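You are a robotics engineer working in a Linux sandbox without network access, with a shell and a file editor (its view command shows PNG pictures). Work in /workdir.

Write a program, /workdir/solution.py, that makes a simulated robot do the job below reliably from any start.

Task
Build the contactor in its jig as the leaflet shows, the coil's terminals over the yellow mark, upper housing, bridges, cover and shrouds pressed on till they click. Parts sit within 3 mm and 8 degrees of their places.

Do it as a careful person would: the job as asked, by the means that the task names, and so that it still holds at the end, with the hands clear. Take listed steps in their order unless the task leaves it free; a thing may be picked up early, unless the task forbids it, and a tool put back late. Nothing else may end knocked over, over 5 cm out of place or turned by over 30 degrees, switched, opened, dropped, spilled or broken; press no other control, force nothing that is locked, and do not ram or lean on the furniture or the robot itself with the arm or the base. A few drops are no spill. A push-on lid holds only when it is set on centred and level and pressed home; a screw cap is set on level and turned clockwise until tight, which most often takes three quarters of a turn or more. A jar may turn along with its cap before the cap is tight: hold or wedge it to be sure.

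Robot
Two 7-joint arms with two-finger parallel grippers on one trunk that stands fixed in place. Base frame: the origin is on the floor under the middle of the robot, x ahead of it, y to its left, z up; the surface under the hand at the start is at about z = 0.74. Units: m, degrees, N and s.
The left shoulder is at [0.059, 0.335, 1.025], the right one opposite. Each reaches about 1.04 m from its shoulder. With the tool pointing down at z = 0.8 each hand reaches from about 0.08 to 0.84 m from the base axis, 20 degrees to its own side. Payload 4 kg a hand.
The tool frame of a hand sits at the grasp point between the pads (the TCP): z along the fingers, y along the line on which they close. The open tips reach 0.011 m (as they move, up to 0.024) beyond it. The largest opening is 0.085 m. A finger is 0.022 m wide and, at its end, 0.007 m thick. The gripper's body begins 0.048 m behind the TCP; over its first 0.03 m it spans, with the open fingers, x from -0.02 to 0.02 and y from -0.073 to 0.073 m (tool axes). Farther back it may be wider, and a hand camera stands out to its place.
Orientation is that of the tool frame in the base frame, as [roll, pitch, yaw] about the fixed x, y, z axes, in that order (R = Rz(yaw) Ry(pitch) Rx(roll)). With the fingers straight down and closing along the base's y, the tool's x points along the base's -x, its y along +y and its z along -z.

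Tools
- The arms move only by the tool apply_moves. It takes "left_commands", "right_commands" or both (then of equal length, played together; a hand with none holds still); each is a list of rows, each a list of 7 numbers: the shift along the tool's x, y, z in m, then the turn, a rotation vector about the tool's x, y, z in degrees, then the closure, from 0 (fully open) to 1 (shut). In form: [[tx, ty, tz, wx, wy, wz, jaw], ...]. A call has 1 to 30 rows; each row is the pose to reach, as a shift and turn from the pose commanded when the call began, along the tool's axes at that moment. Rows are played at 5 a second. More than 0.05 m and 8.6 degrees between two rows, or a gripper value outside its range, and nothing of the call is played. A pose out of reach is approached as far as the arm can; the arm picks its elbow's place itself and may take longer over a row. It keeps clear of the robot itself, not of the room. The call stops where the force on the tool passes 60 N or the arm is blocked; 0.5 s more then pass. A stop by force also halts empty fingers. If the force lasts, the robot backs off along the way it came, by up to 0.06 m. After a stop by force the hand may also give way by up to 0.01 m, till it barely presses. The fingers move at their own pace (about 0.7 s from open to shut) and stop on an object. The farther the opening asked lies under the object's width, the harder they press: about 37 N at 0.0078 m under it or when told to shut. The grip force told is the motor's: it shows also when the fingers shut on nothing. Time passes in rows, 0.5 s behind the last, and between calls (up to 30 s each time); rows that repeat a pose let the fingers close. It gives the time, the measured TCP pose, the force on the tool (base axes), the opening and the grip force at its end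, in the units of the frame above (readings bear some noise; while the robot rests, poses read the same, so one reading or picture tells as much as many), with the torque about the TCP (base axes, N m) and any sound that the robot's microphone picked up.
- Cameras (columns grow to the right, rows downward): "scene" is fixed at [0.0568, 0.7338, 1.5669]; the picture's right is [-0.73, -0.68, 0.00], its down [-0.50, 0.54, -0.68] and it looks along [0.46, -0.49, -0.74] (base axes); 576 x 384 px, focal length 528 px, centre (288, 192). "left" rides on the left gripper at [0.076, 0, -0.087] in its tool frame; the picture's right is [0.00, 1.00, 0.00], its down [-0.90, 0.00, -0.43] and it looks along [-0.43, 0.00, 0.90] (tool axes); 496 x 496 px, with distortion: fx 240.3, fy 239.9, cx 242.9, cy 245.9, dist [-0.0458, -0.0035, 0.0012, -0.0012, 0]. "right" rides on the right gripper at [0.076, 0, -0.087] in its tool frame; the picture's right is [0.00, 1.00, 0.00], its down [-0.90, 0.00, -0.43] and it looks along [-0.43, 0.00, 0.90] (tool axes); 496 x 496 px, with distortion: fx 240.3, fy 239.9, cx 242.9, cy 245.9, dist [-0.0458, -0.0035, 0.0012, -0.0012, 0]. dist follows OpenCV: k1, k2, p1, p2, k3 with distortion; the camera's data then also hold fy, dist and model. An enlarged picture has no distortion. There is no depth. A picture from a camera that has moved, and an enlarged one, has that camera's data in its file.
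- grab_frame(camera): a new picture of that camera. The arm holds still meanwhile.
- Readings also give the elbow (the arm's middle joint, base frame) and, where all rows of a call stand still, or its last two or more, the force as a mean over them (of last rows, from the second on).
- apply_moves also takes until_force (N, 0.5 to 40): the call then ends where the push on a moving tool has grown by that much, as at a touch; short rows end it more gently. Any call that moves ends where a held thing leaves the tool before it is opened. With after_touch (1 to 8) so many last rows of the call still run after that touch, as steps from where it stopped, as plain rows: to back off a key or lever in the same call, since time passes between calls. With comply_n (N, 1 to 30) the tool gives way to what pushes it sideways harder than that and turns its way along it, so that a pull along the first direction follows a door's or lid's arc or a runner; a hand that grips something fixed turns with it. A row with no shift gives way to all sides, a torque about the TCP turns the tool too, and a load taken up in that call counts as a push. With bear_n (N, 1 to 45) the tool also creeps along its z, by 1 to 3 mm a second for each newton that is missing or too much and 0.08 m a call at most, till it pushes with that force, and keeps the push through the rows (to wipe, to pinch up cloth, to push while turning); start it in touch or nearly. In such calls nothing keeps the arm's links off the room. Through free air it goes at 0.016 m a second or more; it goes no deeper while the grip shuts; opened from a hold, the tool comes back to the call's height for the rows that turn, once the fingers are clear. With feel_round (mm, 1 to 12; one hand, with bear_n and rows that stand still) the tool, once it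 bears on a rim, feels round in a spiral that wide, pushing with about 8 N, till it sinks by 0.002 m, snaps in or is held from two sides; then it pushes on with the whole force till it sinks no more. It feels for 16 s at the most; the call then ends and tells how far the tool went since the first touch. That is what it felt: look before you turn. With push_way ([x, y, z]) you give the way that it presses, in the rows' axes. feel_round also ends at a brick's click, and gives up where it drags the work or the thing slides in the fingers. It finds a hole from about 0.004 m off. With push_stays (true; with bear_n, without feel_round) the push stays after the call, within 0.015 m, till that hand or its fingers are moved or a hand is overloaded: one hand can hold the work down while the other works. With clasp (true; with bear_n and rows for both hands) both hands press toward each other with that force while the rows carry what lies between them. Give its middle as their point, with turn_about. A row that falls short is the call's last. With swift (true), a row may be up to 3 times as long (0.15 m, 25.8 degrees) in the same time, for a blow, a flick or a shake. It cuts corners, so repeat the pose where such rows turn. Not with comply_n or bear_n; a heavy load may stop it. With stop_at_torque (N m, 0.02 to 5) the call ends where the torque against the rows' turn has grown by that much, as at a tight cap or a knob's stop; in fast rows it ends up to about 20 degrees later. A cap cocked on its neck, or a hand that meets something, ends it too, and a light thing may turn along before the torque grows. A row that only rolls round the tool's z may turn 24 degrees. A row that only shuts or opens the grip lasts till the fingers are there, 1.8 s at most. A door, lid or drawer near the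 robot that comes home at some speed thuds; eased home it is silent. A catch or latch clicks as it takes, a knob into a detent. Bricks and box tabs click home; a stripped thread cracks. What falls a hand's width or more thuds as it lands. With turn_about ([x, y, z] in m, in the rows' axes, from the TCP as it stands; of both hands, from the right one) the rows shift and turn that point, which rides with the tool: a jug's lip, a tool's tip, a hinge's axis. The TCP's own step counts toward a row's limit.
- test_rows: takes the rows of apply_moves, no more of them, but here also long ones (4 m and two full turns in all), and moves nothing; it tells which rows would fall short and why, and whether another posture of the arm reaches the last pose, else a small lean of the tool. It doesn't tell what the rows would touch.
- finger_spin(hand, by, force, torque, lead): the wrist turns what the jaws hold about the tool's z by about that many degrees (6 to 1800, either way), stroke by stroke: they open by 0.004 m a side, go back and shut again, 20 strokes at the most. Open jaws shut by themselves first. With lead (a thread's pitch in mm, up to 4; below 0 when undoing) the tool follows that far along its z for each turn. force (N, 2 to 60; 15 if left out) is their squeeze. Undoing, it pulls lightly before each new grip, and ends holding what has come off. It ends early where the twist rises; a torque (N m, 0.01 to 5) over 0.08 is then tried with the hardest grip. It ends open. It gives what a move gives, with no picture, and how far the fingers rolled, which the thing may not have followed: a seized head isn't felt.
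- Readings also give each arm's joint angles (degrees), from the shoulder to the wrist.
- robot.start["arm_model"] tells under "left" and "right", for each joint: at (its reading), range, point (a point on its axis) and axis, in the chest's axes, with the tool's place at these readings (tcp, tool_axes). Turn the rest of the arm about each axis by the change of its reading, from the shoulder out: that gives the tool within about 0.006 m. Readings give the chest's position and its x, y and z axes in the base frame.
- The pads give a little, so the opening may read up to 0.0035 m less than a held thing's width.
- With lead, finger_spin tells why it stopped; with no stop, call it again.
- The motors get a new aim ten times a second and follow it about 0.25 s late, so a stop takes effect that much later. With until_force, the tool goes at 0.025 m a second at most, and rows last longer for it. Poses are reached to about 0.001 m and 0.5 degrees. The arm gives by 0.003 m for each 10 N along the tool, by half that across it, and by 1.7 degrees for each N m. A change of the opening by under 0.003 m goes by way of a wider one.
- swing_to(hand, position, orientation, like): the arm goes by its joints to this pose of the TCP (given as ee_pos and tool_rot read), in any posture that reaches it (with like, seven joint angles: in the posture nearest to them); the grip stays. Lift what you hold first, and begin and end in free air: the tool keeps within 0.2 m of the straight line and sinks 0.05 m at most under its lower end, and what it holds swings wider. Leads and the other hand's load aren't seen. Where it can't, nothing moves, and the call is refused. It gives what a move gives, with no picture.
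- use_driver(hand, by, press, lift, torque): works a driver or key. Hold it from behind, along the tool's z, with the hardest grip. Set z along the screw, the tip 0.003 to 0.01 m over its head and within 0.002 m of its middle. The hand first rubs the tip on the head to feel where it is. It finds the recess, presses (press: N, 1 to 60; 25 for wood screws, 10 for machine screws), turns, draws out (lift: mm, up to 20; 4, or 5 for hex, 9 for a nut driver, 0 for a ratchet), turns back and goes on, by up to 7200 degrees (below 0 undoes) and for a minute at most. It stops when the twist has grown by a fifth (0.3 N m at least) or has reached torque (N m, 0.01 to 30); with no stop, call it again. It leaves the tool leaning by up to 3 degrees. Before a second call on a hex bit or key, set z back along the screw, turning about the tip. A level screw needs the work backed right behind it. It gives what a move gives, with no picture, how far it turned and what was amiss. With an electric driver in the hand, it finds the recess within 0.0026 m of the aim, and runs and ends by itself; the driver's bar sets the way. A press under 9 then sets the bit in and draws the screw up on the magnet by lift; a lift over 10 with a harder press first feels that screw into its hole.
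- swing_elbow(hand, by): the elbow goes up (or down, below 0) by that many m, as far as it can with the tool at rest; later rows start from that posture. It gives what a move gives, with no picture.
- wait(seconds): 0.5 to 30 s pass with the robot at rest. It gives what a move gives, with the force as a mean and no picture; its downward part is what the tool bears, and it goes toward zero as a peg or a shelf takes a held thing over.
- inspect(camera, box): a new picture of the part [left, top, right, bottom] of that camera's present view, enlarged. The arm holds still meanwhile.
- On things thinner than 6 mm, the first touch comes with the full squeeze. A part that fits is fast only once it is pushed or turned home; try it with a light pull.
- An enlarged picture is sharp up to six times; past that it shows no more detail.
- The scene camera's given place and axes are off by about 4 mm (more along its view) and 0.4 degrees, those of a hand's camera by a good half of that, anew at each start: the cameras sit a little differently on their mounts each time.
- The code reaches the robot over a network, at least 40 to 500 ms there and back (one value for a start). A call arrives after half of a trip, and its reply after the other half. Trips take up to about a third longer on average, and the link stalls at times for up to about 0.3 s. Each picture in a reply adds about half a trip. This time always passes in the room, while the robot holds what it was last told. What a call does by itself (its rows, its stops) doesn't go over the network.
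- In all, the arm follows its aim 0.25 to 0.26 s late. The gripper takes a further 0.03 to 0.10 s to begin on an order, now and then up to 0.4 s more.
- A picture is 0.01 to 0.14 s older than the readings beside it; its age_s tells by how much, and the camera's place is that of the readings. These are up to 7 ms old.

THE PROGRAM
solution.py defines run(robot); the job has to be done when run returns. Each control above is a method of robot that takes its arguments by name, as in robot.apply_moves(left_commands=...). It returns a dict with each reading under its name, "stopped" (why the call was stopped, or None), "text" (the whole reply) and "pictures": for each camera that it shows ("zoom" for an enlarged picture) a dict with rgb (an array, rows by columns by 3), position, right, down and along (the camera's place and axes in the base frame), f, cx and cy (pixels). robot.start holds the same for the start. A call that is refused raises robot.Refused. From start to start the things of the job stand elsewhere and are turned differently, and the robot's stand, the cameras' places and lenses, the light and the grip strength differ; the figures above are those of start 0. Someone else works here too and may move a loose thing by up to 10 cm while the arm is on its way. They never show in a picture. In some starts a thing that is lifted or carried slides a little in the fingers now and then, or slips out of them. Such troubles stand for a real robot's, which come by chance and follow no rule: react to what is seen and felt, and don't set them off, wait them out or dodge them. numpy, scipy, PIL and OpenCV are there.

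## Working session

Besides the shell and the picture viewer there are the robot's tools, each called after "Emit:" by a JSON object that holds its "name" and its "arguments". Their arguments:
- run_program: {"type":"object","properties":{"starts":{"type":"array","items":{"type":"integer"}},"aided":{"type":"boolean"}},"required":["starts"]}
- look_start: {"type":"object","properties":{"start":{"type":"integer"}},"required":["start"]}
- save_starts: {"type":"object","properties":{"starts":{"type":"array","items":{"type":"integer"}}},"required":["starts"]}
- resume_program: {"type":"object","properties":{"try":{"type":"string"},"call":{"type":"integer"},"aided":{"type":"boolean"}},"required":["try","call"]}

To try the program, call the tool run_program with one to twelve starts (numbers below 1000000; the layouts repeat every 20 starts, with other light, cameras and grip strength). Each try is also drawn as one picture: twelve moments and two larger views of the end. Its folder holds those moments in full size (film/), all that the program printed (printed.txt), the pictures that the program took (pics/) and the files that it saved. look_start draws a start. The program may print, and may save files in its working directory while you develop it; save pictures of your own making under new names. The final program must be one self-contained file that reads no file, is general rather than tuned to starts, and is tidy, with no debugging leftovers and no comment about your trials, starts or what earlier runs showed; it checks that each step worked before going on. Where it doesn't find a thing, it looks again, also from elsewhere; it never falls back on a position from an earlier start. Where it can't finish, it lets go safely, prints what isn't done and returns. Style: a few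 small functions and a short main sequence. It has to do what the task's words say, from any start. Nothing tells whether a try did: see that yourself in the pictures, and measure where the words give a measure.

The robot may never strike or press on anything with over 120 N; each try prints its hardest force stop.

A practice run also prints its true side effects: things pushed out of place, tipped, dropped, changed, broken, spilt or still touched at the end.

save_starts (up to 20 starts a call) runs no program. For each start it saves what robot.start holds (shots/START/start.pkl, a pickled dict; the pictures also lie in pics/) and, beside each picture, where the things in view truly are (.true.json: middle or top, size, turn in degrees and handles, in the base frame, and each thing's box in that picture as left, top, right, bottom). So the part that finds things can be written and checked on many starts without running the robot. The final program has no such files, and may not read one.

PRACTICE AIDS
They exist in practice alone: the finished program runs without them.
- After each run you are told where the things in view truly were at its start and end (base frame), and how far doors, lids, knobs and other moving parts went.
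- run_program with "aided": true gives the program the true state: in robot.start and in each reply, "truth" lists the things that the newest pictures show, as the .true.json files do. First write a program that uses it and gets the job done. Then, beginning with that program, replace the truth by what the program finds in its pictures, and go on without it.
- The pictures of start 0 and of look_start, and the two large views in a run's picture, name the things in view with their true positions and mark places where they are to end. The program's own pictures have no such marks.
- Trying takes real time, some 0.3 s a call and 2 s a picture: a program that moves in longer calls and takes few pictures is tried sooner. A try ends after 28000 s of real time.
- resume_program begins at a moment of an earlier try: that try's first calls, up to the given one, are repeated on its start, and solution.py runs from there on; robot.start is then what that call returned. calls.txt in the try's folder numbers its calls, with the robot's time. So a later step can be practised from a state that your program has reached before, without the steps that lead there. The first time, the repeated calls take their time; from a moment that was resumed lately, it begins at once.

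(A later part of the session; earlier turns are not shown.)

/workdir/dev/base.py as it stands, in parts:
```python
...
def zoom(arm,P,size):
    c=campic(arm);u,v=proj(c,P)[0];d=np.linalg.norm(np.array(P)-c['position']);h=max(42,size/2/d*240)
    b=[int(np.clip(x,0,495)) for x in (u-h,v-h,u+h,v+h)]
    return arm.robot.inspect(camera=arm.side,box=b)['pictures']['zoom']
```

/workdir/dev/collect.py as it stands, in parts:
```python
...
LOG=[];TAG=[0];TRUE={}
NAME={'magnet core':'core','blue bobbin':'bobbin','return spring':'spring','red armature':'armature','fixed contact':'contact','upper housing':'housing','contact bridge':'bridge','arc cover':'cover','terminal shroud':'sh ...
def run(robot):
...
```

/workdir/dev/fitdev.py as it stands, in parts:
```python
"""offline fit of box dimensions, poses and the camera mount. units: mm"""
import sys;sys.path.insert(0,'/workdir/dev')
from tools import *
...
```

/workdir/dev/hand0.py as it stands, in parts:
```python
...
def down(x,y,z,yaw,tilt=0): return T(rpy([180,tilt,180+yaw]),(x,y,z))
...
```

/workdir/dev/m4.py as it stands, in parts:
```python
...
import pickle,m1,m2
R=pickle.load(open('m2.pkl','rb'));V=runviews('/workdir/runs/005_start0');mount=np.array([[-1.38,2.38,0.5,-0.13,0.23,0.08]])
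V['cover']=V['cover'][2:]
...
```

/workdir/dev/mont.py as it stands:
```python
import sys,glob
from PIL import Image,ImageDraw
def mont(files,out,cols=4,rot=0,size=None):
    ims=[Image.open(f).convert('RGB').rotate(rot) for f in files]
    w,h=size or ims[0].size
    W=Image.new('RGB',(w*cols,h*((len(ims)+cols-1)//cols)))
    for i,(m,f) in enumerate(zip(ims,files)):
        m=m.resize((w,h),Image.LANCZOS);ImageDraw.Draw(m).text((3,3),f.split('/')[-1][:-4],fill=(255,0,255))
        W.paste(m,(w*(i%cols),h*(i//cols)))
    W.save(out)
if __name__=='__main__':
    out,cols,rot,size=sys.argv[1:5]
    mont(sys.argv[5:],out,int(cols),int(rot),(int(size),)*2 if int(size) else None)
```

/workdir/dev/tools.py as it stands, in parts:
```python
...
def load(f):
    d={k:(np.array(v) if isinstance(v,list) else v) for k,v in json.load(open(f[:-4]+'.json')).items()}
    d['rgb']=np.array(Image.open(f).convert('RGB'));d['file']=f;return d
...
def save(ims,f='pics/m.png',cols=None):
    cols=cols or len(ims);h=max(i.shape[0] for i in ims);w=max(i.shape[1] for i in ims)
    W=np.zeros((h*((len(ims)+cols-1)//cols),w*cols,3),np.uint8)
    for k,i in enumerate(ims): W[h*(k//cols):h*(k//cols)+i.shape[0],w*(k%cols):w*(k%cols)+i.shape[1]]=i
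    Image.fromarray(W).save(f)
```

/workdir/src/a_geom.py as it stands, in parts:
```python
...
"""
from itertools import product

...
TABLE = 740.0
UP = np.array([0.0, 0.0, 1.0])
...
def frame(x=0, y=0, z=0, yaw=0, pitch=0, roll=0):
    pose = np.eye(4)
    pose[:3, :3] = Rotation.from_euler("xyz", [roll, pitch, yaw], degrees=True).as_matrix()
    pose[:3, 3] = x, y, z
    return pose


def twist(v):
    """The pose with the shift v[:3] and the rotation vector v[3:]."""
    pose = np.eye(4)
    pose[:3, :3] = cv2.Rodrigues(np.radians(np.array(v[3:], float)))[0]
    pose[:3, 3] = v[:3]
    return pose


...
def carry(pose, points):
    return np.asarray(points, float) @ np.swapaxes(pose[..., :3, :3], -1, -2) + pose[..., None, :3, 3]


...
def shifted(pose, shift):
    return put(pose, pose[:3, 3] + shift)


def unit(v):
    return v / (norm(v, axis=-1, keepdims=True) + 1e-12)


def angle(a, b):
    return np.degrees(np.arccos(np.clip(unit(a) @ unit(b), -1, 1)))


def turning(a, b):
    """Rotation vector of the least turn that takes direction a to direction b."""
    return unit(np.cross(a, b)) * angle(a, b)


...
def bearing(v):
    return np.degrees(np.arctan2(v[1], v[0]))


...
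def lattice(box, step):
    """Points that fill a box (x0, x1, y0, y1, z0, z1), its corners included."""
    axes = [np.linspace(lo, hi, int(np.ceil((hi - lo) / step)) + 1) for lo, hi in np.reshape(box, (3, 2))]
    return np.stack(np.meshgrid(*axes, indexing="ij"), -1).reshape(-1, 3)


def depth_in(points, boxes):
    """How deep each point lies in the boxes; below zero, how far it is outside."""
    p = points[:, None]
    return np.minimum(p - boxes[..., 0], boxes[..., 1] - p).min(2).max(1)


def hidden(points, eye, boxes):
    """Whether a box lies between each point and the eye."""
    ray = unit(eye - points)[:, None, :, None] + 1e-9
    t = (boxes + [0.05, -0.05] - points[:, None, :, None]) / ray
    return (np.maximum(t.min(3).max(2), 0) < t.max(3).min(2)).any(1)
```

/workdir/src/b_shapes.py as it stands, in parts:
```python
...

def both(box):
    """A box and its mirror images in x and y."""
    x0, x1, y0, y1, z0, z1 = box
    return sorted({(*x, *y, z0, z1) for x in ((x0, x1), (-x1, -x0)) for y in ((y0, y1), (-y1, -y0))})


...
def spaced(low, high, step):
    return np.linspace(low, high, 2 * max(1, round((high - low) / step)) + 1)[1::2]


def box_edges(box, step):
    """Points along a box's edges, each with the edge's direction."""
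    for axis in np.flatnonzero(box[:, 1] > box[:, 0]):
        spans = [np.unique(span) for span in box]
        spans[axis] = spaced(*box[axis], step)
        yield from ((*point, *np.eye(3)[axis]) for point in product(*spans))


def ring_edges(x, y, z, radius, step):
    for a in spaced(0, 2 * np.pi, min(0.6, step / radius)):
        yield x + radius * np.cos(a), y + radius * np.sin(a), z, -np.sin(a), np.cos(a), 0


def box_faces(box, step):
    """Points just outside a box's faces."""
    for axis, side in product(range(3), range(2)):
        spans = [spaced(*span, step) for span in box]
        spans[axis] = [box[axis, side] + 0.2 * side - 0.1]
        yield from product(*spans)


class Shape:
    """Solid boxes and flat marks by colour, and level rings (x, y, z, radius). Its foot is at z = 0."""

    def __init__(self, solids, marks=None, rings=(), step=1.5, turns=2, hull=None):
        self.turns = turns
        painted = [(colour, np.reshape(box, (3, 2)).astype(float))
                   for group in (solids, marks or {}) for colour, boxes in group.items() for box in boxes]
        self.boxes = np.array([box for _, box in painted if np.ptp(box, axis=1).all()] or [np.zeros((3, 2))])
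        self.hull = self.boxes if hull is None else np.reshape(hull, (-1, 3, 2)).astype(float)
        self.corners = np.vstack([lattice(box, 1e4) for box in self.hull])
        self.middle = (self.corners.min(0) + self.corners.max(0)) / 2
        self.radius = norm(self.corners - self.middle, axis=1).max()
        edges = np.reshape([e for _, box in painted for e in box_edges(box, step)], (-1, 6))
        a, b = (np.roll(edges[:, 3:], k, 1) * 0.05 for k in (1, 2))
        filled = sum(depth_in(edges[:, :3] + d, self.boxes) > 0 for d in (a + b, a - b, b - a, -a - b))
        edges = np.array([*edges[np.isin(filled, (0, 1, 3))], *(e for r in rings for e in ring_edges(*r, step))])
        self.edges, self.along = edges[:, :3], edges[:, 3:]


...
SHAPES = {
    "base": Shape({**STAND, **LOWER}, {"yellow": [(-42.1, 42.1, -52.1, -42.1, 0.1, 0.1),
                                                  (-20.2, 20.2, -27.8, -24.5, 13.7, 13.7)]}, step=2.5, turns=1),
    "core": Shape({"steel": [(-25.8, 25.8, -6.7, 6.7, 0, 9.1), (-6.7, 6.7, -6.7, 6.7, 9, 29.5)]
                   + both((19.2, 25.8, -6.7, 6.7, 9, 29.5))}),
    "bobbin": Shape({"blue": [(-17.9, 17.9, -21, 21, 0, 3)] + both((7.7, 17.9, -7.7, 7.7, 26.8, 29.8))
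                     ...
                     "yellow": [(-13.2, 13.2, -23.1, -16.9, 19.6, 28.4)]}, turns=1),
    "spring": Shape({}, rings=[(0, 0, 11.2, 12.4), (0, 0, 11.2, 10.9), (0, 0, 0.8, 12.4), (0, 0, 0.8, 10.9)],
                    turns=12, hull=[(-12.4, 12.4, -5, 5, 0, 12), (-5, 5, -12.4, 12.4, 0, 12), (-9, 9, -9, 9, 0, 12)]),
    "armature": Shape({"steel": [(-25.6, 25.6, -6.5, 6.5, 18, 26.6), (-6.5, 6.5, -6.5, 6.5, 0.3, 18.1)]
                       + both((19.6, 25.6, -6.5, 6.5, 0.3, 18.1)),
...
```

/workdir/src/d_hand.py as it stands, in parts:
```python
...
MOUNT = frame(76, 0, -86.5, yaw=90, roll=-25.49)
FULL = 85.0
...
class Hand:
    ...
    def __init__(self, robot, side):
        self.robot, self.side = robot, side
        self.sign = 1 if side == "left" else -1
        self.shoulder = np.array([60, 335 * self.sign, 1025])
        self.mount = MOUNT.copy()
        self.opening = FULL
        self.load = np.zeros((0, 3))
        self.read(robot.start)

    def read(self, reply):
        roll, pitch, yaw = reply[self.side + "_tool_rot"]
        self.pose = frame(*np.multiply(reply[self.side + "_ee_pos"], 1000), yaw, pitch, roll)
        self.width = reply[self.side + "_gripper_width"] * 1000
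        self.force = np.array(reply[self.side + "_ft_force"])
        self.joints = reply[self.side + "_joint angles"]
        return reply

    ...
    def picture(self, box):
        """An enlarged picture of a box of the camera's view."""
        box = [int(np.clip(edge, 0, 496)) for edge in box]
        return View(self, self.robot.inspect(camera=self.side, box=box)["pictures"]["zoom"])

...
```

View /workdir/pics/m.png

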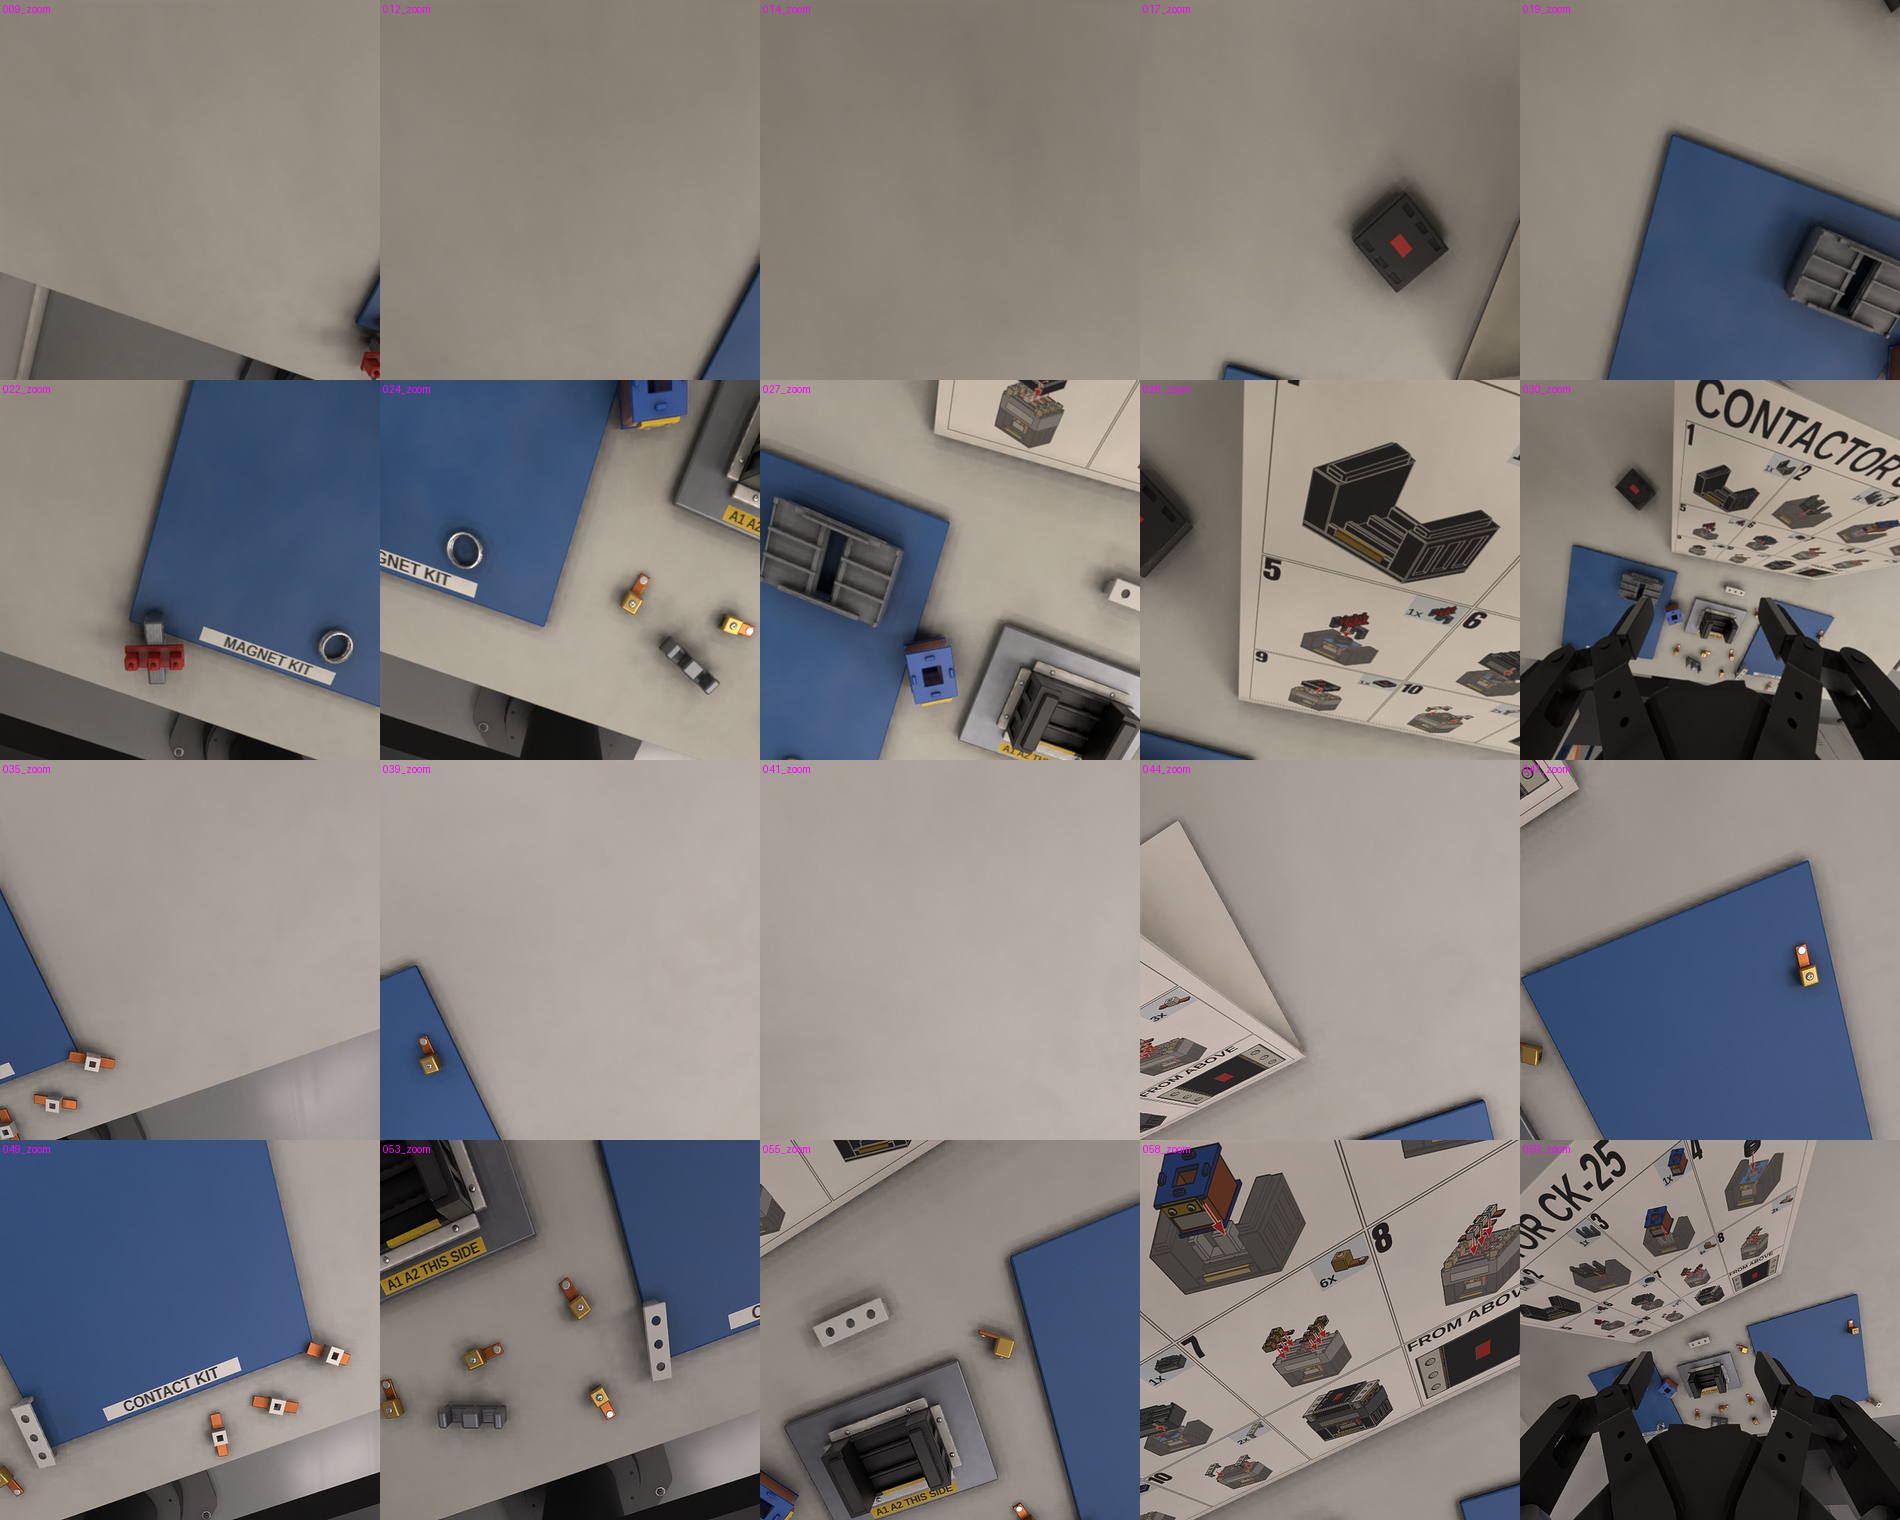

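View /workdir/start0/pics/000_scene.png

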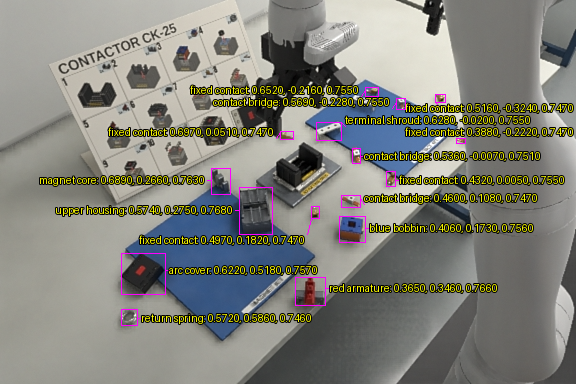

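```bash
cd /workdir && python dev/mont.py pics/m.png 5 0 300 runs/008_start5/pics/*zoom.png && cat runs/008_start1/pics/024_zoom.json && python - <<'E'
import sys;sys.path.insert(0,'dev')
from tools import *
for r in ('008_start1','008_start5'):
    F=sorted(glob.glob(f'runs/{r}/pics/*zoom.png'))
    print([tuple(np.median(load(f)['rgb'].reshape(-1,3),0).astype(int).tolist()) for f in F])
    L=json.load(open(f'runs/{r}/log.json'));print([(t['name'],t['centre']) for t in L['true']][14:])
E
python dev/mont.py pics/m2.png 5 0 300 shots/*/pics/000_scene.png
```

```text
{"position": [0.3829, 0.1144, 1.1157], "right": [0.3433, -0.9392, 0.0013], "down": [-0.8491, -0.3097, 0.428], "along": [-0.4015, -0.1481, -0.9038], "f": 566.2, "cx": 248.1, "cy": 483.7, "age_s": 0.02}[(145, 137, 125), (141, 134, 122), (135, 128, 116), (139, 132, 120), (138, 130, 119), (92, 89, 115), (106, 102, 121), (138, 132, 132), (164, 156, 142), (124, 117, 109), (163, 155, 148), (176, 167, 160), (175, 167, 160), (171, 163, 156), (126, 119, 127), (66, 87, 126), (120, 113, 112), (129, 122, 120), (157, 148, 141), (118, 111, 115)]
[('arc cover', [0.75, 0.255, 0.751]), ('terminal shroud', [0.338, -0.166, 0.755])]
[(130, 123, 115), (136, 130, 122), (141, 134, 124), (135, 129, 120), (66, 85, 121), (85, 82, 103), (116, 112, 111), (103, 99, 118), (146, 139, 131), (127, 121, 123), (186, 184, 179), (189, 186, 179), (175, 172, 167), (157, 154, 148), (66, 93, 138), (112, 112, 131), (129, 128, 128), (127, 122, 141), (146, 143, 138), (118, 115, 124)]
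[('arc cover', [0.687, 0.28, 0.759]), ('terminal shroud', [0.673, -0.247, 0.759])]
```

View /workdir/pics/m.png

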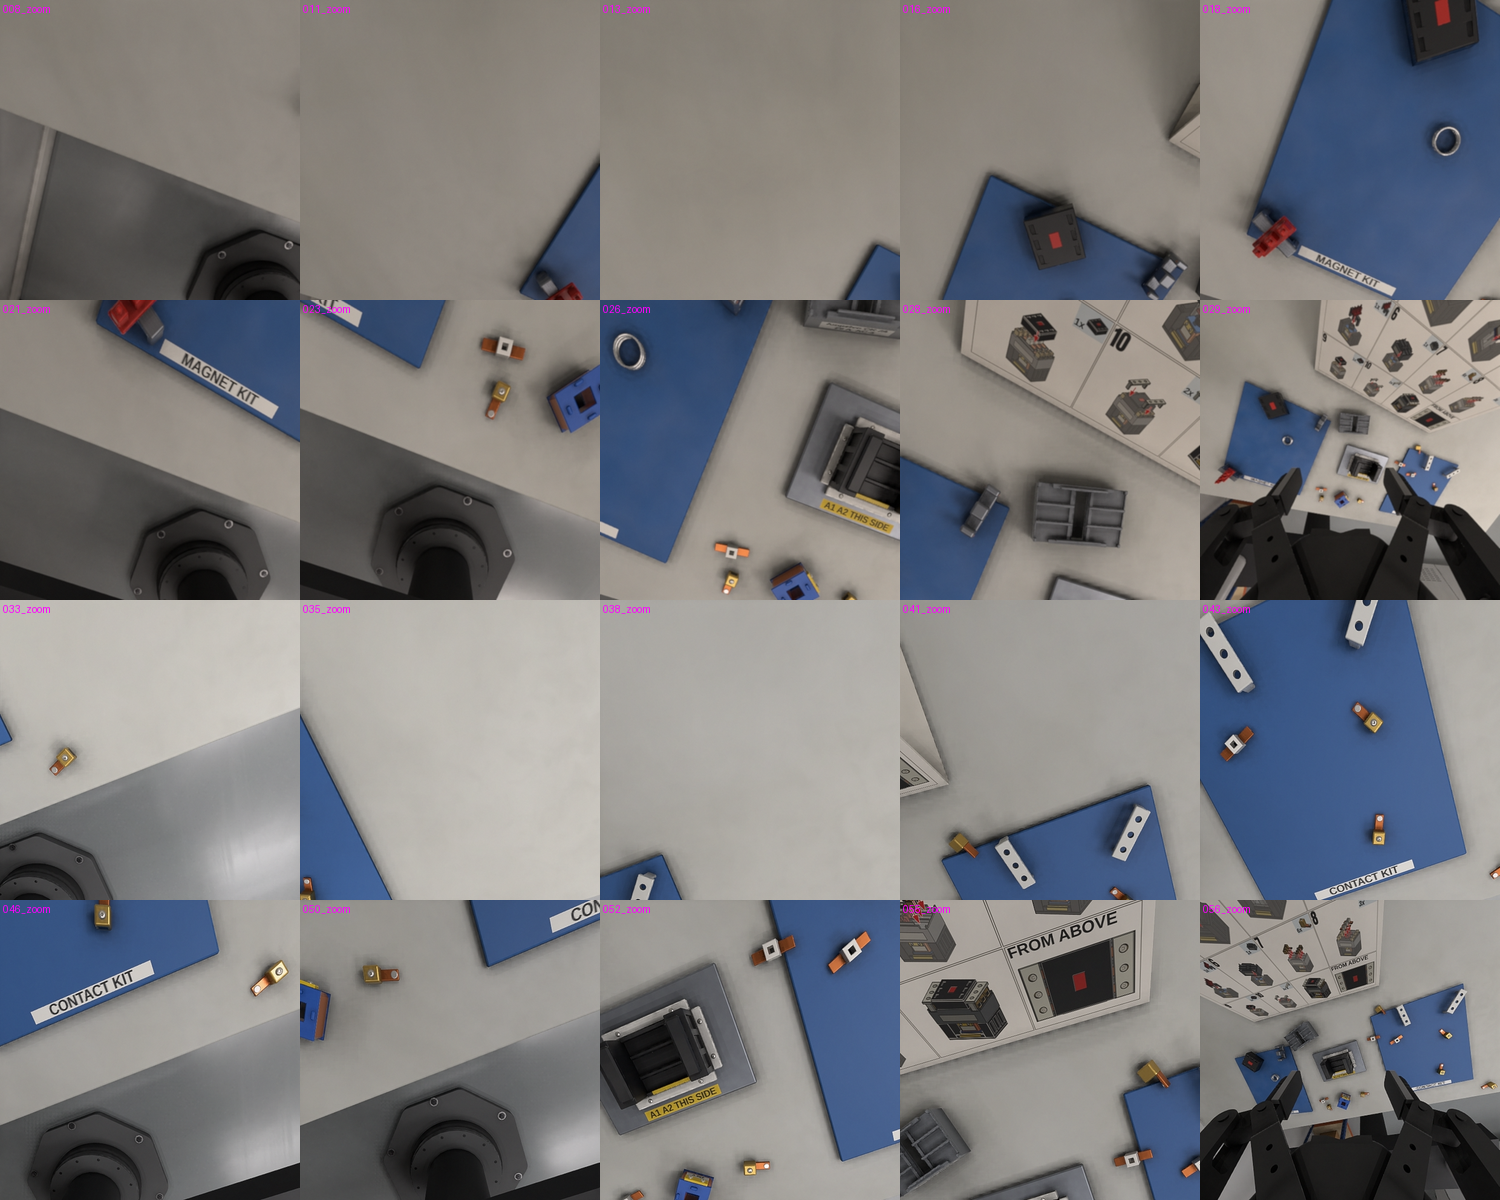

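```bash
cd /workdir && python - <<'E'
s=open('src/a_geom.py').read()
s=s.replace('''def depth_in(points''','''def sphere(step):
    """Directions spread evenly, about step degrees apart, from straight up to straight down."""
    z = np.linspace(1, -1, int(41253 / step ** 2))
    around = 2.39996 * np.arange(len(z))
    return np.c_[np.sqrt(1 - z * z) * np.cos(around), np.sqrt(1 - z * z) * np.sin(around), z]


def depth_in(points''')
open('src/a_geom.py','w').write(s)
s=open('src/b_shapes.py').read()
a=s.index('class Shape:');b=s.index('STAND =')
s=s[:a]+'''def some(indices, count):
    return indices[np.linspace(0, len(indices) - 1, count).astype(int)]


class Shape:
    """Solid boxes and flat marks by colour, and level rings (x, y, z, radius). Its foot is at z = 0."""

    def __init__(self, solids, marks=None, rings=(), step=1.5, turns=2, hull=None):
        self.turns = turns
        painted = [(colour, np.reshape(box, (3, 2)).astype(float))
                   for group in (solids, marks or {}) for colour, boxes in group.items() for box in boxes]
        self.boxes = np.array([box for _, box in painted if np.ptp(box, axis=1).all()] or [np.zeros((3, 2))])
        self.hull = self.boxes if hull is None else np.reshape(hull, (-1, 3, 2)).astype(float)
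        self.corners = np.vstack([lattice(box, 1e4) for box in self.hull])
        self.middle = (self.corners.min(0) + self.corners.max(0)) / 2
        self.radius = norm(self.corners - self.middle, axis=1).max()
        edges = np.reshape([e for _, box in painted for e in box_edges(box, step)], (-1, 6))
        a, b = (np.roll(edges[:, 3:], k, 1) * 0.05 for k in (1, 2))
        filled = sum(depth_in(edges[:, :3] + d, self.boxes) > 0 for d in (a + b, a - b, b - a, -a - b))
        edges = np.array([*edges[np.isin(filled, (0, 1, 3))], *(e for r in rings for e in ring_edges(*r, step))])
        self.edges, self.along = edges[:, :3], edges[:, 3:]
        faces = np.reshape([(*point, list(COLOURS).index(colour)) for colour, box in painted
                            for point in box_faces(box, 2 * step)], (-1, 4))
        self.faces, self.paint = faces[:, :3], faces[:, 3].astype(int)

    def visible(self, points, eye):
        return ~hidden(points, eye, self.boxes + [0.05, -0.05])

    @cached_property
    def samples(self):
        """For each of the SIGHTS, some edge points and some face points of each colour that show from there."""
        edges, faces = [], []
        for sight in SIGHTS:
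            eye = self.middle + sight * (200 + 2 * self.radius)
            edges.append(some(np.flatnonzero(self.visible(self.edges, eye) & (abs(self.along @ sight) < 0.9)), 67))
            shown = self.visible(self.faces, eye)
            share = shown / np.sqrt(np.bincount(self.paint[shown], minlength=len(COLOURS)) + 1)[self.paint]
            faces.append(np.searchsorted(np.cumsum(share), spaced(0, share.sum(), share.sum() / 29)))
        return np.array(edges), np.array(faces)


'''+s[b:]
s=s.replace('''def both(box):''','''SIGHTS = sphere(14)
COLOURS = {  # hue, saturation and brightness, each from and to, as against the table
    "black": (-180, 180, 0, 0.45, -9, -0.7), "steel": (-180, 180, 0, 0.4, -1.4, 0.7),
    "white": (-180, 180, 0, 0.3, -0.5, 9), "blue": (-150, -95, 0.3, 9, -9, 9), "red": (-25, 22, 0.45, 9, -9, 9),
    "copper": (20, 62, 0.3, 9, -9, 9), "brass": (55, 100, 0.3, 9, -9, 9), "yellow": (60, 100, 0.5, 9, -9, 9),
    "any": (-180, 180, 0, 9, -9, 9)}


def both(box):''')
s=s.replace('''    "spring": Shape({}, rings''','''    "spring": Shape({}, {"steel": both((8, 8.4, 8, 8.4, 11.4, 11.4))}, rings''')
open('src/b_shapes.py','w').write(s)
s=open('src/a_geom.py').read()
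s=s.replace("from itertools import product","from functools import cached_property\nfrom itertools import product")
s=s.replace("(boxes + [0.05, -0.05] - points","(boxes - points")
open('src/a_geom.py','w').write(s)
s=open('src/d_hand.py').read()
s=s.replace('''        self.opening = FULL
''','''        pixels = robot.start["pictures"][side]["rgb"].reshape(-1, 3)
        self.white = np.median(pixels[pixels[:, 1] >= np.percentile(pixels[:, 1], 60)], axis=0)
        self.opening = FULL
''',1)
open('src/d_hand.py','w').write(s)
E
cat > src/c_vision.py <<'E'
# ------------------------------------------------------------------ vision

BINS = 12
MARGIN = 40


class View:
    """An enlarged picture of a hand's camera."""

    def __init__(self, hand, picture):
        self.hand, self.tool, self.rgb = hand, hand.pose, picture["rgb"]
        self.f, self.centre = picture["f"], np.array([picture["cx"], picture["cy"]])
        self.size = np.array(self.rgb.shape[1::-1])
        self.memo = {}

    @property
    def camera(self):
        return self.tool @ self.hand.mount

    def pixels(self, points):
        """Where points given in the camera's axes show."""
        return self.centre + self.f * points[..., :2] / np.maximum(points[..., 2:], 1)

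    def off_middle(self, point):
        """How far from the picture's middle a point shows; 1 at its rim."""
        return abs(2 * self.pixels(carry(inv(self.camera), [point])[0]) / self.size - 1).max()

    def blurred(self, sigma):
        return cv2.GaussianBlur(np.sqrt(self.rgb / np.float32(255) + 0.01), (0, 0), sigma)

    def colours(self):
        """A mask for each of the COLOURS."""
        red, green, blue = np.moveaxis(np.log((cv2.blur(self.rgb, (3, 3)) + 8.0) / (self.hand.white + 8)), 2, 0)
        tone = np.dstack([np.degrees(np.arctan2(green - blue, red - green)), np.hypot(green - blue, red - green), green])
        return [cv2.inRange(tone, span[::2], span[1::2]) / np.float32(255) for span in COLOURS.values()]

    def cues(self, cell):
        """Coarse maps, so many pixels to a cell, of edges in BINS directions and of colours."""
        if cell not in self.memo:
            image = self.blurred(max(0.7, cell / 4))
            gx, gy = (cv2.Scharr(image, -1, *way, scale=max(0.7, cell / 4) / 32) for way in ((1, 0), (0, 1)))
            power, cos, sin = ((part).sum(2) for part in (gx * gx + gy * gy, gy * gy - gx * gx, -2 * gx * gy))
            ways = [np.maximum(cos * np.cos(a) + sin * np.sin(a), 0) ** 2 / (power + 0.014 ** 2) ** 2
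                    for a in np.linspace(0, 2 * np.pi, BINS, endpoint=False, dtype=np.float32)]
            maps = np.array([cv2.resize(m, None, fx=1 / cell, fy=1 / cell, interpolation=cv2.INTER_AREA)
                             for m in ways + self.colours()])
            maps[:BINS] -= maps[:BINS].mean(0)
            maps = np.array([cv2.GaussianBlur(cv2.dilate(m, np.ones((3, 3))), (0, 0), 0.8) for m in maps])
            maps[BINS:] -= 1
            self.memo[cell] = np.pad(np.clip(maps * 120, -127, 127).astype(np.int8), [(0, 0)] + 2 * [(2 * MARGIN,) * 2])
        return self.memo[cell]

    def rate(self, shape, poses, shifts, grain):
        """How well the shape matches at each pose, moved by each shift, to within about the grain."""
        to_camera = inv(self.camera)
        local = to_camera @ poses
        middle = carry(local[0], [shape.middle])
        cell = max(2, round(grain * self.f / middle[0, 2]))
        maps = self.cues(cell)
        sight = ((inv(local)[:, :3, 3] - shape.middle) @ SIGHTS.T).argmax(1)
        edges, faces = (sample[sight] for sample in shape.samples)
        at = self.pixels(carry(local, np.hstack([shape.edges[edges], shape.faces[faces]])))
        way = self.pixels(carry(local, shape.edges[edges] + shape.along[edges])) - at[:, :edges.shape[1]]
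        layer = np.hstack([np.rint(np.arctan2(way[..., 1], way[..., 0]) * BINS / np.pi) % BINS, BINS + shape.paint[faces]])
        at = np.clip((at + 0.5) // cell + 2 * MARGIN, MARGIN, np.array(maps.shape[:0:-1]) - MARGIN - 1)
        moved = np.rint((self.pixels(middle + shifts @ to_camera[:3, :3].T) - self.pixels(middle)) / cell)
        index = (layer * maps[0].size + at @ [1, maps.shape[2]]).astype(int)
        offset = (np.clip(moved, -MARGIN, MARGIN) @ [1, maps.shape[2]]).astype(int)
        return np.array([maps.take(row[:, None] + offset).sum(0, np.int16) for row in index]) / (120 * edges.shape[1])

    def edge_near(self, at, normal, reach):
        """Offset along each normal of the best edge within reach (in pixels), and its strength from 0 to 1."""
        sigma = max(0.8, round(reach / 4) / 2)
        if ("blur", sigma) not in self.memo:
            self.memo["blur", sigma] = self.blurred(sigma)
        steps, pitch = np.linspace(-reach, reach, 25, retstep=True)
        lines = at[:, None] + steps[:, None] * normal[:, None]
        aside = 2.5 * sigma * normal[:, None, ::-1] * [1, -1]
        profile = sum(cv2.remap(self.memo["blur", sigma], np.float32(lines + k * aside), None, cv2.INTER_LINEAR,
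                                borderMode=cv2.BORDER_REPLICATE) for k in (-1, 0, 1))
        slope = norm(profile[:, 2:] - profile[:, :-2], axis=2) * sigma / (6 * pitch)
        before, here, after = slope[:, :-2], slope[:, 1:-1], slope[:, 2:]
        peak = here * ((here > before) & (here >= after))
        offset = steps[2:-2] + pitch * np.clip((before - after) / (2 * (before - 2 * here + after) - 1e-9), -0.5, 0.5)
        best = np.arange(len(at)), (peak / (peak + 0.03) * np.exp(-1.5 * (steps[2:-2] / reach) ** 2)).argmax(1)
        return offset[best], peak[best] ** 2 / (peak[best] ** 2 + 0.012 ** 2)

    def terms(self, shape, pose, reach, screens=()):
        """Rows for each edge point that shows: its miss, its weight, and how it follows the shape and the camera."""
        local = inv(self.camera) @ pose
        points, along = carry(local, shape.edges), shape.along @ local[:3, :3].T
        at, plane = self.pixels(points), np.cross(unit(points), along)
        shown = (norm(plane, axis=1) > 0.3) & (at > 3).all(1) & (at < self.size - 4).all(1)
        for screen, place in [(shape, pose), *screens]:
            seen_from = inv(place) @ self.camera
            shown[shown] = screen.visible(carry(seen_from, points[shown]), seen_from[:3, 3])
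        if shown.sum() < 5:
            return np.zeros((0, 14))
        points, at, plane = points[shown], at[shown], unit(plane[shown])
        offset, weight = self.edge_near(at, unit(plane[:, :2]), reach * self.f / points[:, 2].mean())
        miss = offset * norm(plane[:, :2], axis=1) * points[:, 2] / self.f
        push = plane @ local[:3, :3]
        return np.c_[miss, weight, push, np.radians(np.cross(shape.edges[shown] - shape.middle, push)),
                     -plane, np.radians(np.cross(plane, points))]


def solve(terms, reach, columns, stiffness=0.3, wish=0):
    """The step that best removes the misses, caring little for those that do not agree."""
    miss, slopes, step = terms[:, 0], terms[:, 2:2 + columns], np.zeros(columns)
    for _ in range(5):
        weighted = slopes.T * terms[:, 1] / (1 + ((miss - slopes @ step) / (0.3 * reach)) ** 2)
        step = np.linalg.solve(weighted @ slopes + np.eye(columns) * stiffness, weighted @ miss + stiffness * wish)
    return step


def nudged(shape, pose, step):
    """The pose after a step about the shape's middle."""
    return pose @ frame(*shape.middle) @ twist(step) @ frame(*-shape.middle)


def refine(views, shape, pose, reaches=(3, 2.2, 1.6, 1.2, 0.9, 0.7), screens=()):
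    """The pose near by that fits the pictures best, and the share of the shape's edges that are then found."""
    for reach in reaches:
        terms = np.vstack([view.terms(shape, pose, reach, screens) for view in views])
        pose = nudged(shape, pose, solve(terms, reach, 6))
    return pose, terms[:, 1] @ np.exp(-(2 * terms[:, 0] / reach) ** 2) / (len(terms) + 5)


def attitudes(shape, tilt, grain):
    """Poses in which the shape may rest on the table, tilted by up to so much, its middle over the origin."""
    step = min(25, np.degrees(3.5 * grain / shape.radius))
    ups = [up for up in sphere(1.25 * step) if angle(up, UP) <= tilt]
    yaws = [frame(yaw=yaw) for yaw in np.arange(0, 360, step)]
    tilts = [twist([0, 0, 0, *turning(up + [1e-6, 0, 0], UP)]) for up in ups
             if up[2] == 1 or bearing(up) % 360 < 360 / shape.turns]
    poses = np.array([yaw @ turn for turn in tilts for yaw in yaws[:None if turn[2, 2] < 0.999 else len(yaws) // shape.turns + 1]])
    poses[:, :2, 3] = -carry(poses, [shape.middle])[:, 0, :2]
    poses[:, 2, 3] = TABLE - carry(poses, shape.corners)[..., 2].min(1)
    return poses
E
cat > dev/off.py <<'E'
"""offline harness"""
import sys,pickle,time;sys.path.insert(0,'/workdir/dev')
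import tools,json,glob
from types import SimpleNamespace as NS
for f in ('a_geom','b_shapes','c_vision','d_hand'): exec(compile(open(f'/workdir/src/{f}.py').read(),f,'exec'))
np.set_printoptions(precision=2,suppress=True,linewidth=170)
NAME={'magnet core':'core','blue bobbin':'bobbin','return spring':'spring','red armature':'armature','fixed contact':'contact','upper housing':'housing','contact bridge':'bridge','arc cover':'cover','terminal shroud':'shroud','lower housing':'base'}
def loadrun(run):
    run='/workdir/runs/'+run;L=json.load(open(run+'/log.json'));H={}
    for side in('left','right'):
        px=tools.load(f'{run}/pics/000_{side}.png')['rgb'].reshape(-1,3) if glob.glob(f'{run}/pics/000_{side}.png') else tools.load(f"/workdir/shots/{run.split('start')[1]}/pics/000_{side}.png")['rgb'].reshape(-1,3)
        H[side]=NS(side=side,mount=MOUNT.copy(),white=np.median(px[px[:,1]>=np.percentile(px[:,1],60)],axis=0))
    V=[]
    for l,f in zip(L['log'],sorted(glob.glob(run+'/pics/*zoom.png'),key=lambda f:int(f.split('/')[-1].split('_')[0]))):
        h=H[l['side']];h.pose=np.array(l['tool']);v=View(h,tools.load(f));v.tag=l['tag'];v.file=f;V.append(v)
    return V,[(NAME[t['name']],np.array(t['centre'])*1000,t) for t in L.get('true',[]) if t['name'] in NAME],H
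def draw(v,items,gamma=.7,k=1,r=10):
    im=(255*(v.rgb/255.)**gamma).astype(np.uint8);im=cv2.resize(im,None,fx=k,fy=k,interpolation=cv2.INTER_CUBIC)
    for it in items:
        sh,ps=it[:2];M=inv(v.camera)@ps;q=v.pixels(carry(M,sh.edges[sh.visible(sh.edges,inv(M)[:3,3])]))
        for p in q[(abs(q)<3000).all(1)]: cv2.circle(im,tuple(int(c) for c in ((p+.5)*k-.5)*16),r,(0,255,0),-1,cv2.LINE_AA,4)
        if len(it)>2 and len(q): cv2.putText(im,it[2],tuple(int(np.clip(c*k,-999,3000)) for c in q.min(0)),0,.45,(255,0,255),1)
    return im
def show(ps,sh=None):
    c=ps[:3,3] if sh is None else carry(ps,[sh.middle])[0]
    return f"{c[0]:.1f} {c[1]:.1f} {c[2]:.1f} yaw {bearing(ps[:3,0]):.1f} tilt {angle(ps[:3,2],UP):.1f}"
E
cat > dev/t1.py <<'E'
from off import *
for run in ('008_start1','008_start5'):
    V,T,H=loadrun(run);S=[v for v in V if v.tag=='survey'];print(run,H['left'].white,H['right'].white)
    shifts=lattice((-18,18,-18,18,4,4),3)
    for name,sh in SHAPES.items():
        t=time.time();P=attitudes(sh,0,1.4);sh.samples;t1=time.time();out=[]
        for x in range(270,880,39):
            for y in range(-600,620,39):
                c=np.array([x,y,TABLE+15.]);v=min(S,key=lambda v:v.off_middle(c))
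                Q=P.copy();Q[:,:2,3]+=x,y;r=v.rate(sh,Q,shifts,1.4);i,j=np.unravel_index(r.argmax(),r.shape)
                out.append((r[i,j],shifted(Q[i],shifts[j])))
        out.sort(key=lambda o:-o[0]);keep=[]
        for s,p in out:
            c=carry(p,[sh.middle])[0]
            if all(norm(c-k[1])>sh.radius*.7 for k in keep): keep.append((s,c))
            if len(keep)>{'contact':9,'bridge':6}.get(name,4): break
        tt=[c for n,c,_ in T if n==name]
        print(f'{name} {len(P)} {t1-t:.1f} {time.time()-t1:.1f}s',' '.join(f"{s:.2f}{'*' if any(norm((c-k)[:2])<10 for k in tt) else '(%d,%d)'%tuple(c[:2])}" for s,c in keep))
E
cd dev && python t1.py
```

```text
008_start1 [178. 169. 156.] [164. 155. 149.]Traceback (most recent call last):
  File "/workdir/dev/t1.py", line 6, in <module>
    t=time.time();P=attitudes(sh,0,1.4);sh.samples;t1=time.time();out=[]
                    ~~~~~~~~~^^^^^^^^^^
  File "c_vision", line 137, in attitudes
  File "a_geom", line 46, in carry
IndexError: too many indices for array: array is 1-dimensional, but 2 were indexed
```

```bash
cd /workdir && python - <<'E'
s=open('src/c_vision.py').read()
a=s.index('def attitudes')
s=s[:a]+'''def attitudes(shape, tilt, grain):
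    """Poses in which the shape may rest on the table, tilted by up to so much, its middle over the origin."""
    step = min(24, np.degrees(3.5 * grain / shape.radius))
    poses = [frame(yaw=yaw) for yaw in np.arange(0, 360 / shape.turns, step / 1.5)]
    for up in sphere(step)[1:]:
        if angle(up, UP) <= tilt and bearing(up) % 360 < 360 / shape.turns:
            poses += [frame(yaw=yaw) @ twist([0, 0, 0, *turning(up + 1e-6, UP)]) for yaw in np.arange(0, 360, step)]
    poses = np.array(poses)
    poses[:, :2, 3] = -carry(poses, [shape.middle])[:, 0, :2]
    poses[:, 2, 3] = TABLE - carry(poses, shape.corners)[..., 2].min(1)
    return poses
'''
open('src/c_vision.py','w').write(s)
E
cd dev && python t1.py
```

```text
008_start1 [178. 169. 156.] [164. 155. 149.]
base 194 5.1 6.0s 0.51(492,-27) 0.15(711,-108) 0.13(810,78) 0.11(846,-39) 0.10(741,-183)
core 30 0.3 0.8s 0.49(330,-294) 0.46(732,-183) 0.45(789,96) 0.45(330,-318) 0.44(330,-258)
bobbin 63 1.6 1.5s 0.30* 0.13(576,-183) 0.05(714,-174) 0.05(465,-27) 0.05(444,-180)
spring 3 0.0 0.3s 0.58* 0.36(732,75) 0.32(723,-171) 0.32(726,84) 0.31(801,33)
armature 36 1.3 0.9s 0.43* 0.15(795,60) 0.15(762,-87) 0.14(786,90) 0.13(438,-21)
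housing 54 4.3 1.3s 0.50* 0.35(735,-183) 0.34(498,-36) 0.34(489,30) 0.33(705,-111)
contact 34 0.1 0.9s 0.56* 0.47* 0.44* 0.42* 0.37* 0.30(441,-54) 0.28(444,-33) 0.25(456,-30) 0.25(273,-312) 0.20(807,-138)
bridge 20 0.4 0.6s 0.59* 0.53* 0.53* 0.39(330,-282) 0.37(324,219) 0.35(324,249) 0.35(330,-324)
cover 39 0.1 1.0s 0.47* 0.32(492,-30) 0.27(543,201) 0.20(810,93) 0.14(711,-105)
shroud 30 0.2 0.8s 0.50(597,-39) 0.49(327,216) 0.49(327,246) 0.47(330,-297) 0.45(732,-186)
008_start5 [168. 160. 151.] [178. 176. 173.]
base 194 0.1 5.9s 0.47(591,-24) 0.21(804,-153) 0.11(816,-24) 0.09(867,174) 0.08(714,69)
core 30 0.0 0.8s 0.51(429,-291) 0.50* 0.50(441,288) 0.48(804,-192) 0.47(429,-315)
bobbin 63 0.0 1.4s 0.35* 0.14(678,-180) 0.14(441,-180) 0.08(600,-219) 0.07(444,237)
spring 3 0.0 0.3s 0.53* 0.33(714,-189) 0.31(837,-57) 0.30(702,57) 0.30(573,12)
armature 36 0.0 0.9s 0.40* 0.15(717,66) 0.12(546,-48) 0.12(840,-117) 0.11(549,6)
housing 54 0.0 1.3s 0.34* 0.32(591,18) 0.26(816,-60) 0.25(804,-165) 0.24(804,-114)
contact 34 0.0 0.9s 0.50* 0.47* 0.41* 0.38* 0.37* 0.36* 0.30(543,0) 0.29(615,-225) 0.28(543,-39) 0.22(636,-162)
bridge 20 0.0 0.6s 0.55* 0.50* 0.47* 0.34(444,273) 0.33(432,-279) 0.29(432,-315) 0.29(432,-258)
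cover 39 0.0 1.0s 0.37* 0.29(807,-153) 0.25(594,-39) 0.24(720,42) 0.22(594,6)
shroud 30 0.0 0.8s 0.61(663,-369) 0.53* 0.46(807,-114) 0.44(450,291) 0.44(426,-312)
```

```bash
cd /workdir/dev && cat > t2.py <<'E'
from off import *
V,T,H=loadrun('008_start1')
def back(v,u,w,z=TABLE):
    d=v.camera[:3,:3]@np.r_[(np.array([u,w])-v.centre)/v.f,1];o=v.camera[:3,3];return o+d*(z-o[2])/d[2]
k=496/380
a=back(V[7],(936-760)*k,(433-380)*k);b=back(V[13],(1304-1140)*k,(1055-760)*k);print(a,b,norm(a-b))
# frame: x from left to right, y up the board, z out of the face
sh=Shape({'white':[(-210,210,0,300,-4,0)]},step=8)
ps=frame(*(a+b)/2,yaw=bearing(b-a),roll=61)
vs=[V[i] for i in (7,8,9,13,17,18,19,3)]
ps,q=refine(vs,sh,ps,reaches=(15,12,9,6,4,3,2));print(show(ps),q)
def rect(v,ps,x0,x1,y0,y1,s):
    X,Y=np.meshgrid(np.arange(x0,x1,1/s),np.arange(y1,y0,-1/s));P=np.dstack([X,Y,0*X])
    im=cv2.remap(v.rgb,np.float32(v.pixels(carry(inv(v.camera)@ps,P))),None,cv2.INTER_LINEAR)
    for x in range(int(np.ceil(x0/50))*50,x1,50):
        for y in range(int(np.ceil(y0/50))*50,y1,50): cv2.drawMarker(im,(int((x-x0)*s),int((y1-y)*s)),(0,255,0),0,6)
    return im
tools.save([rect(V[9],ps,-230,230,-20,320,1.6),rect(V[19],ps,-230,230,-20,320,1.6),rect(V[8],ps,-230,230,-20,320,1.6),rect(V[18],ps,-230,230,-20,320,1.6)],'../pics/m.png',2)
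E
python t2.py
```

```text
[647.31 147.14 740.  ] [ 694.15 -266.16  740.  ] 415.9381476602901
670.9 -59.2 739.7 yaw -83.4 tilt 60.6 0.6184239226417294
```

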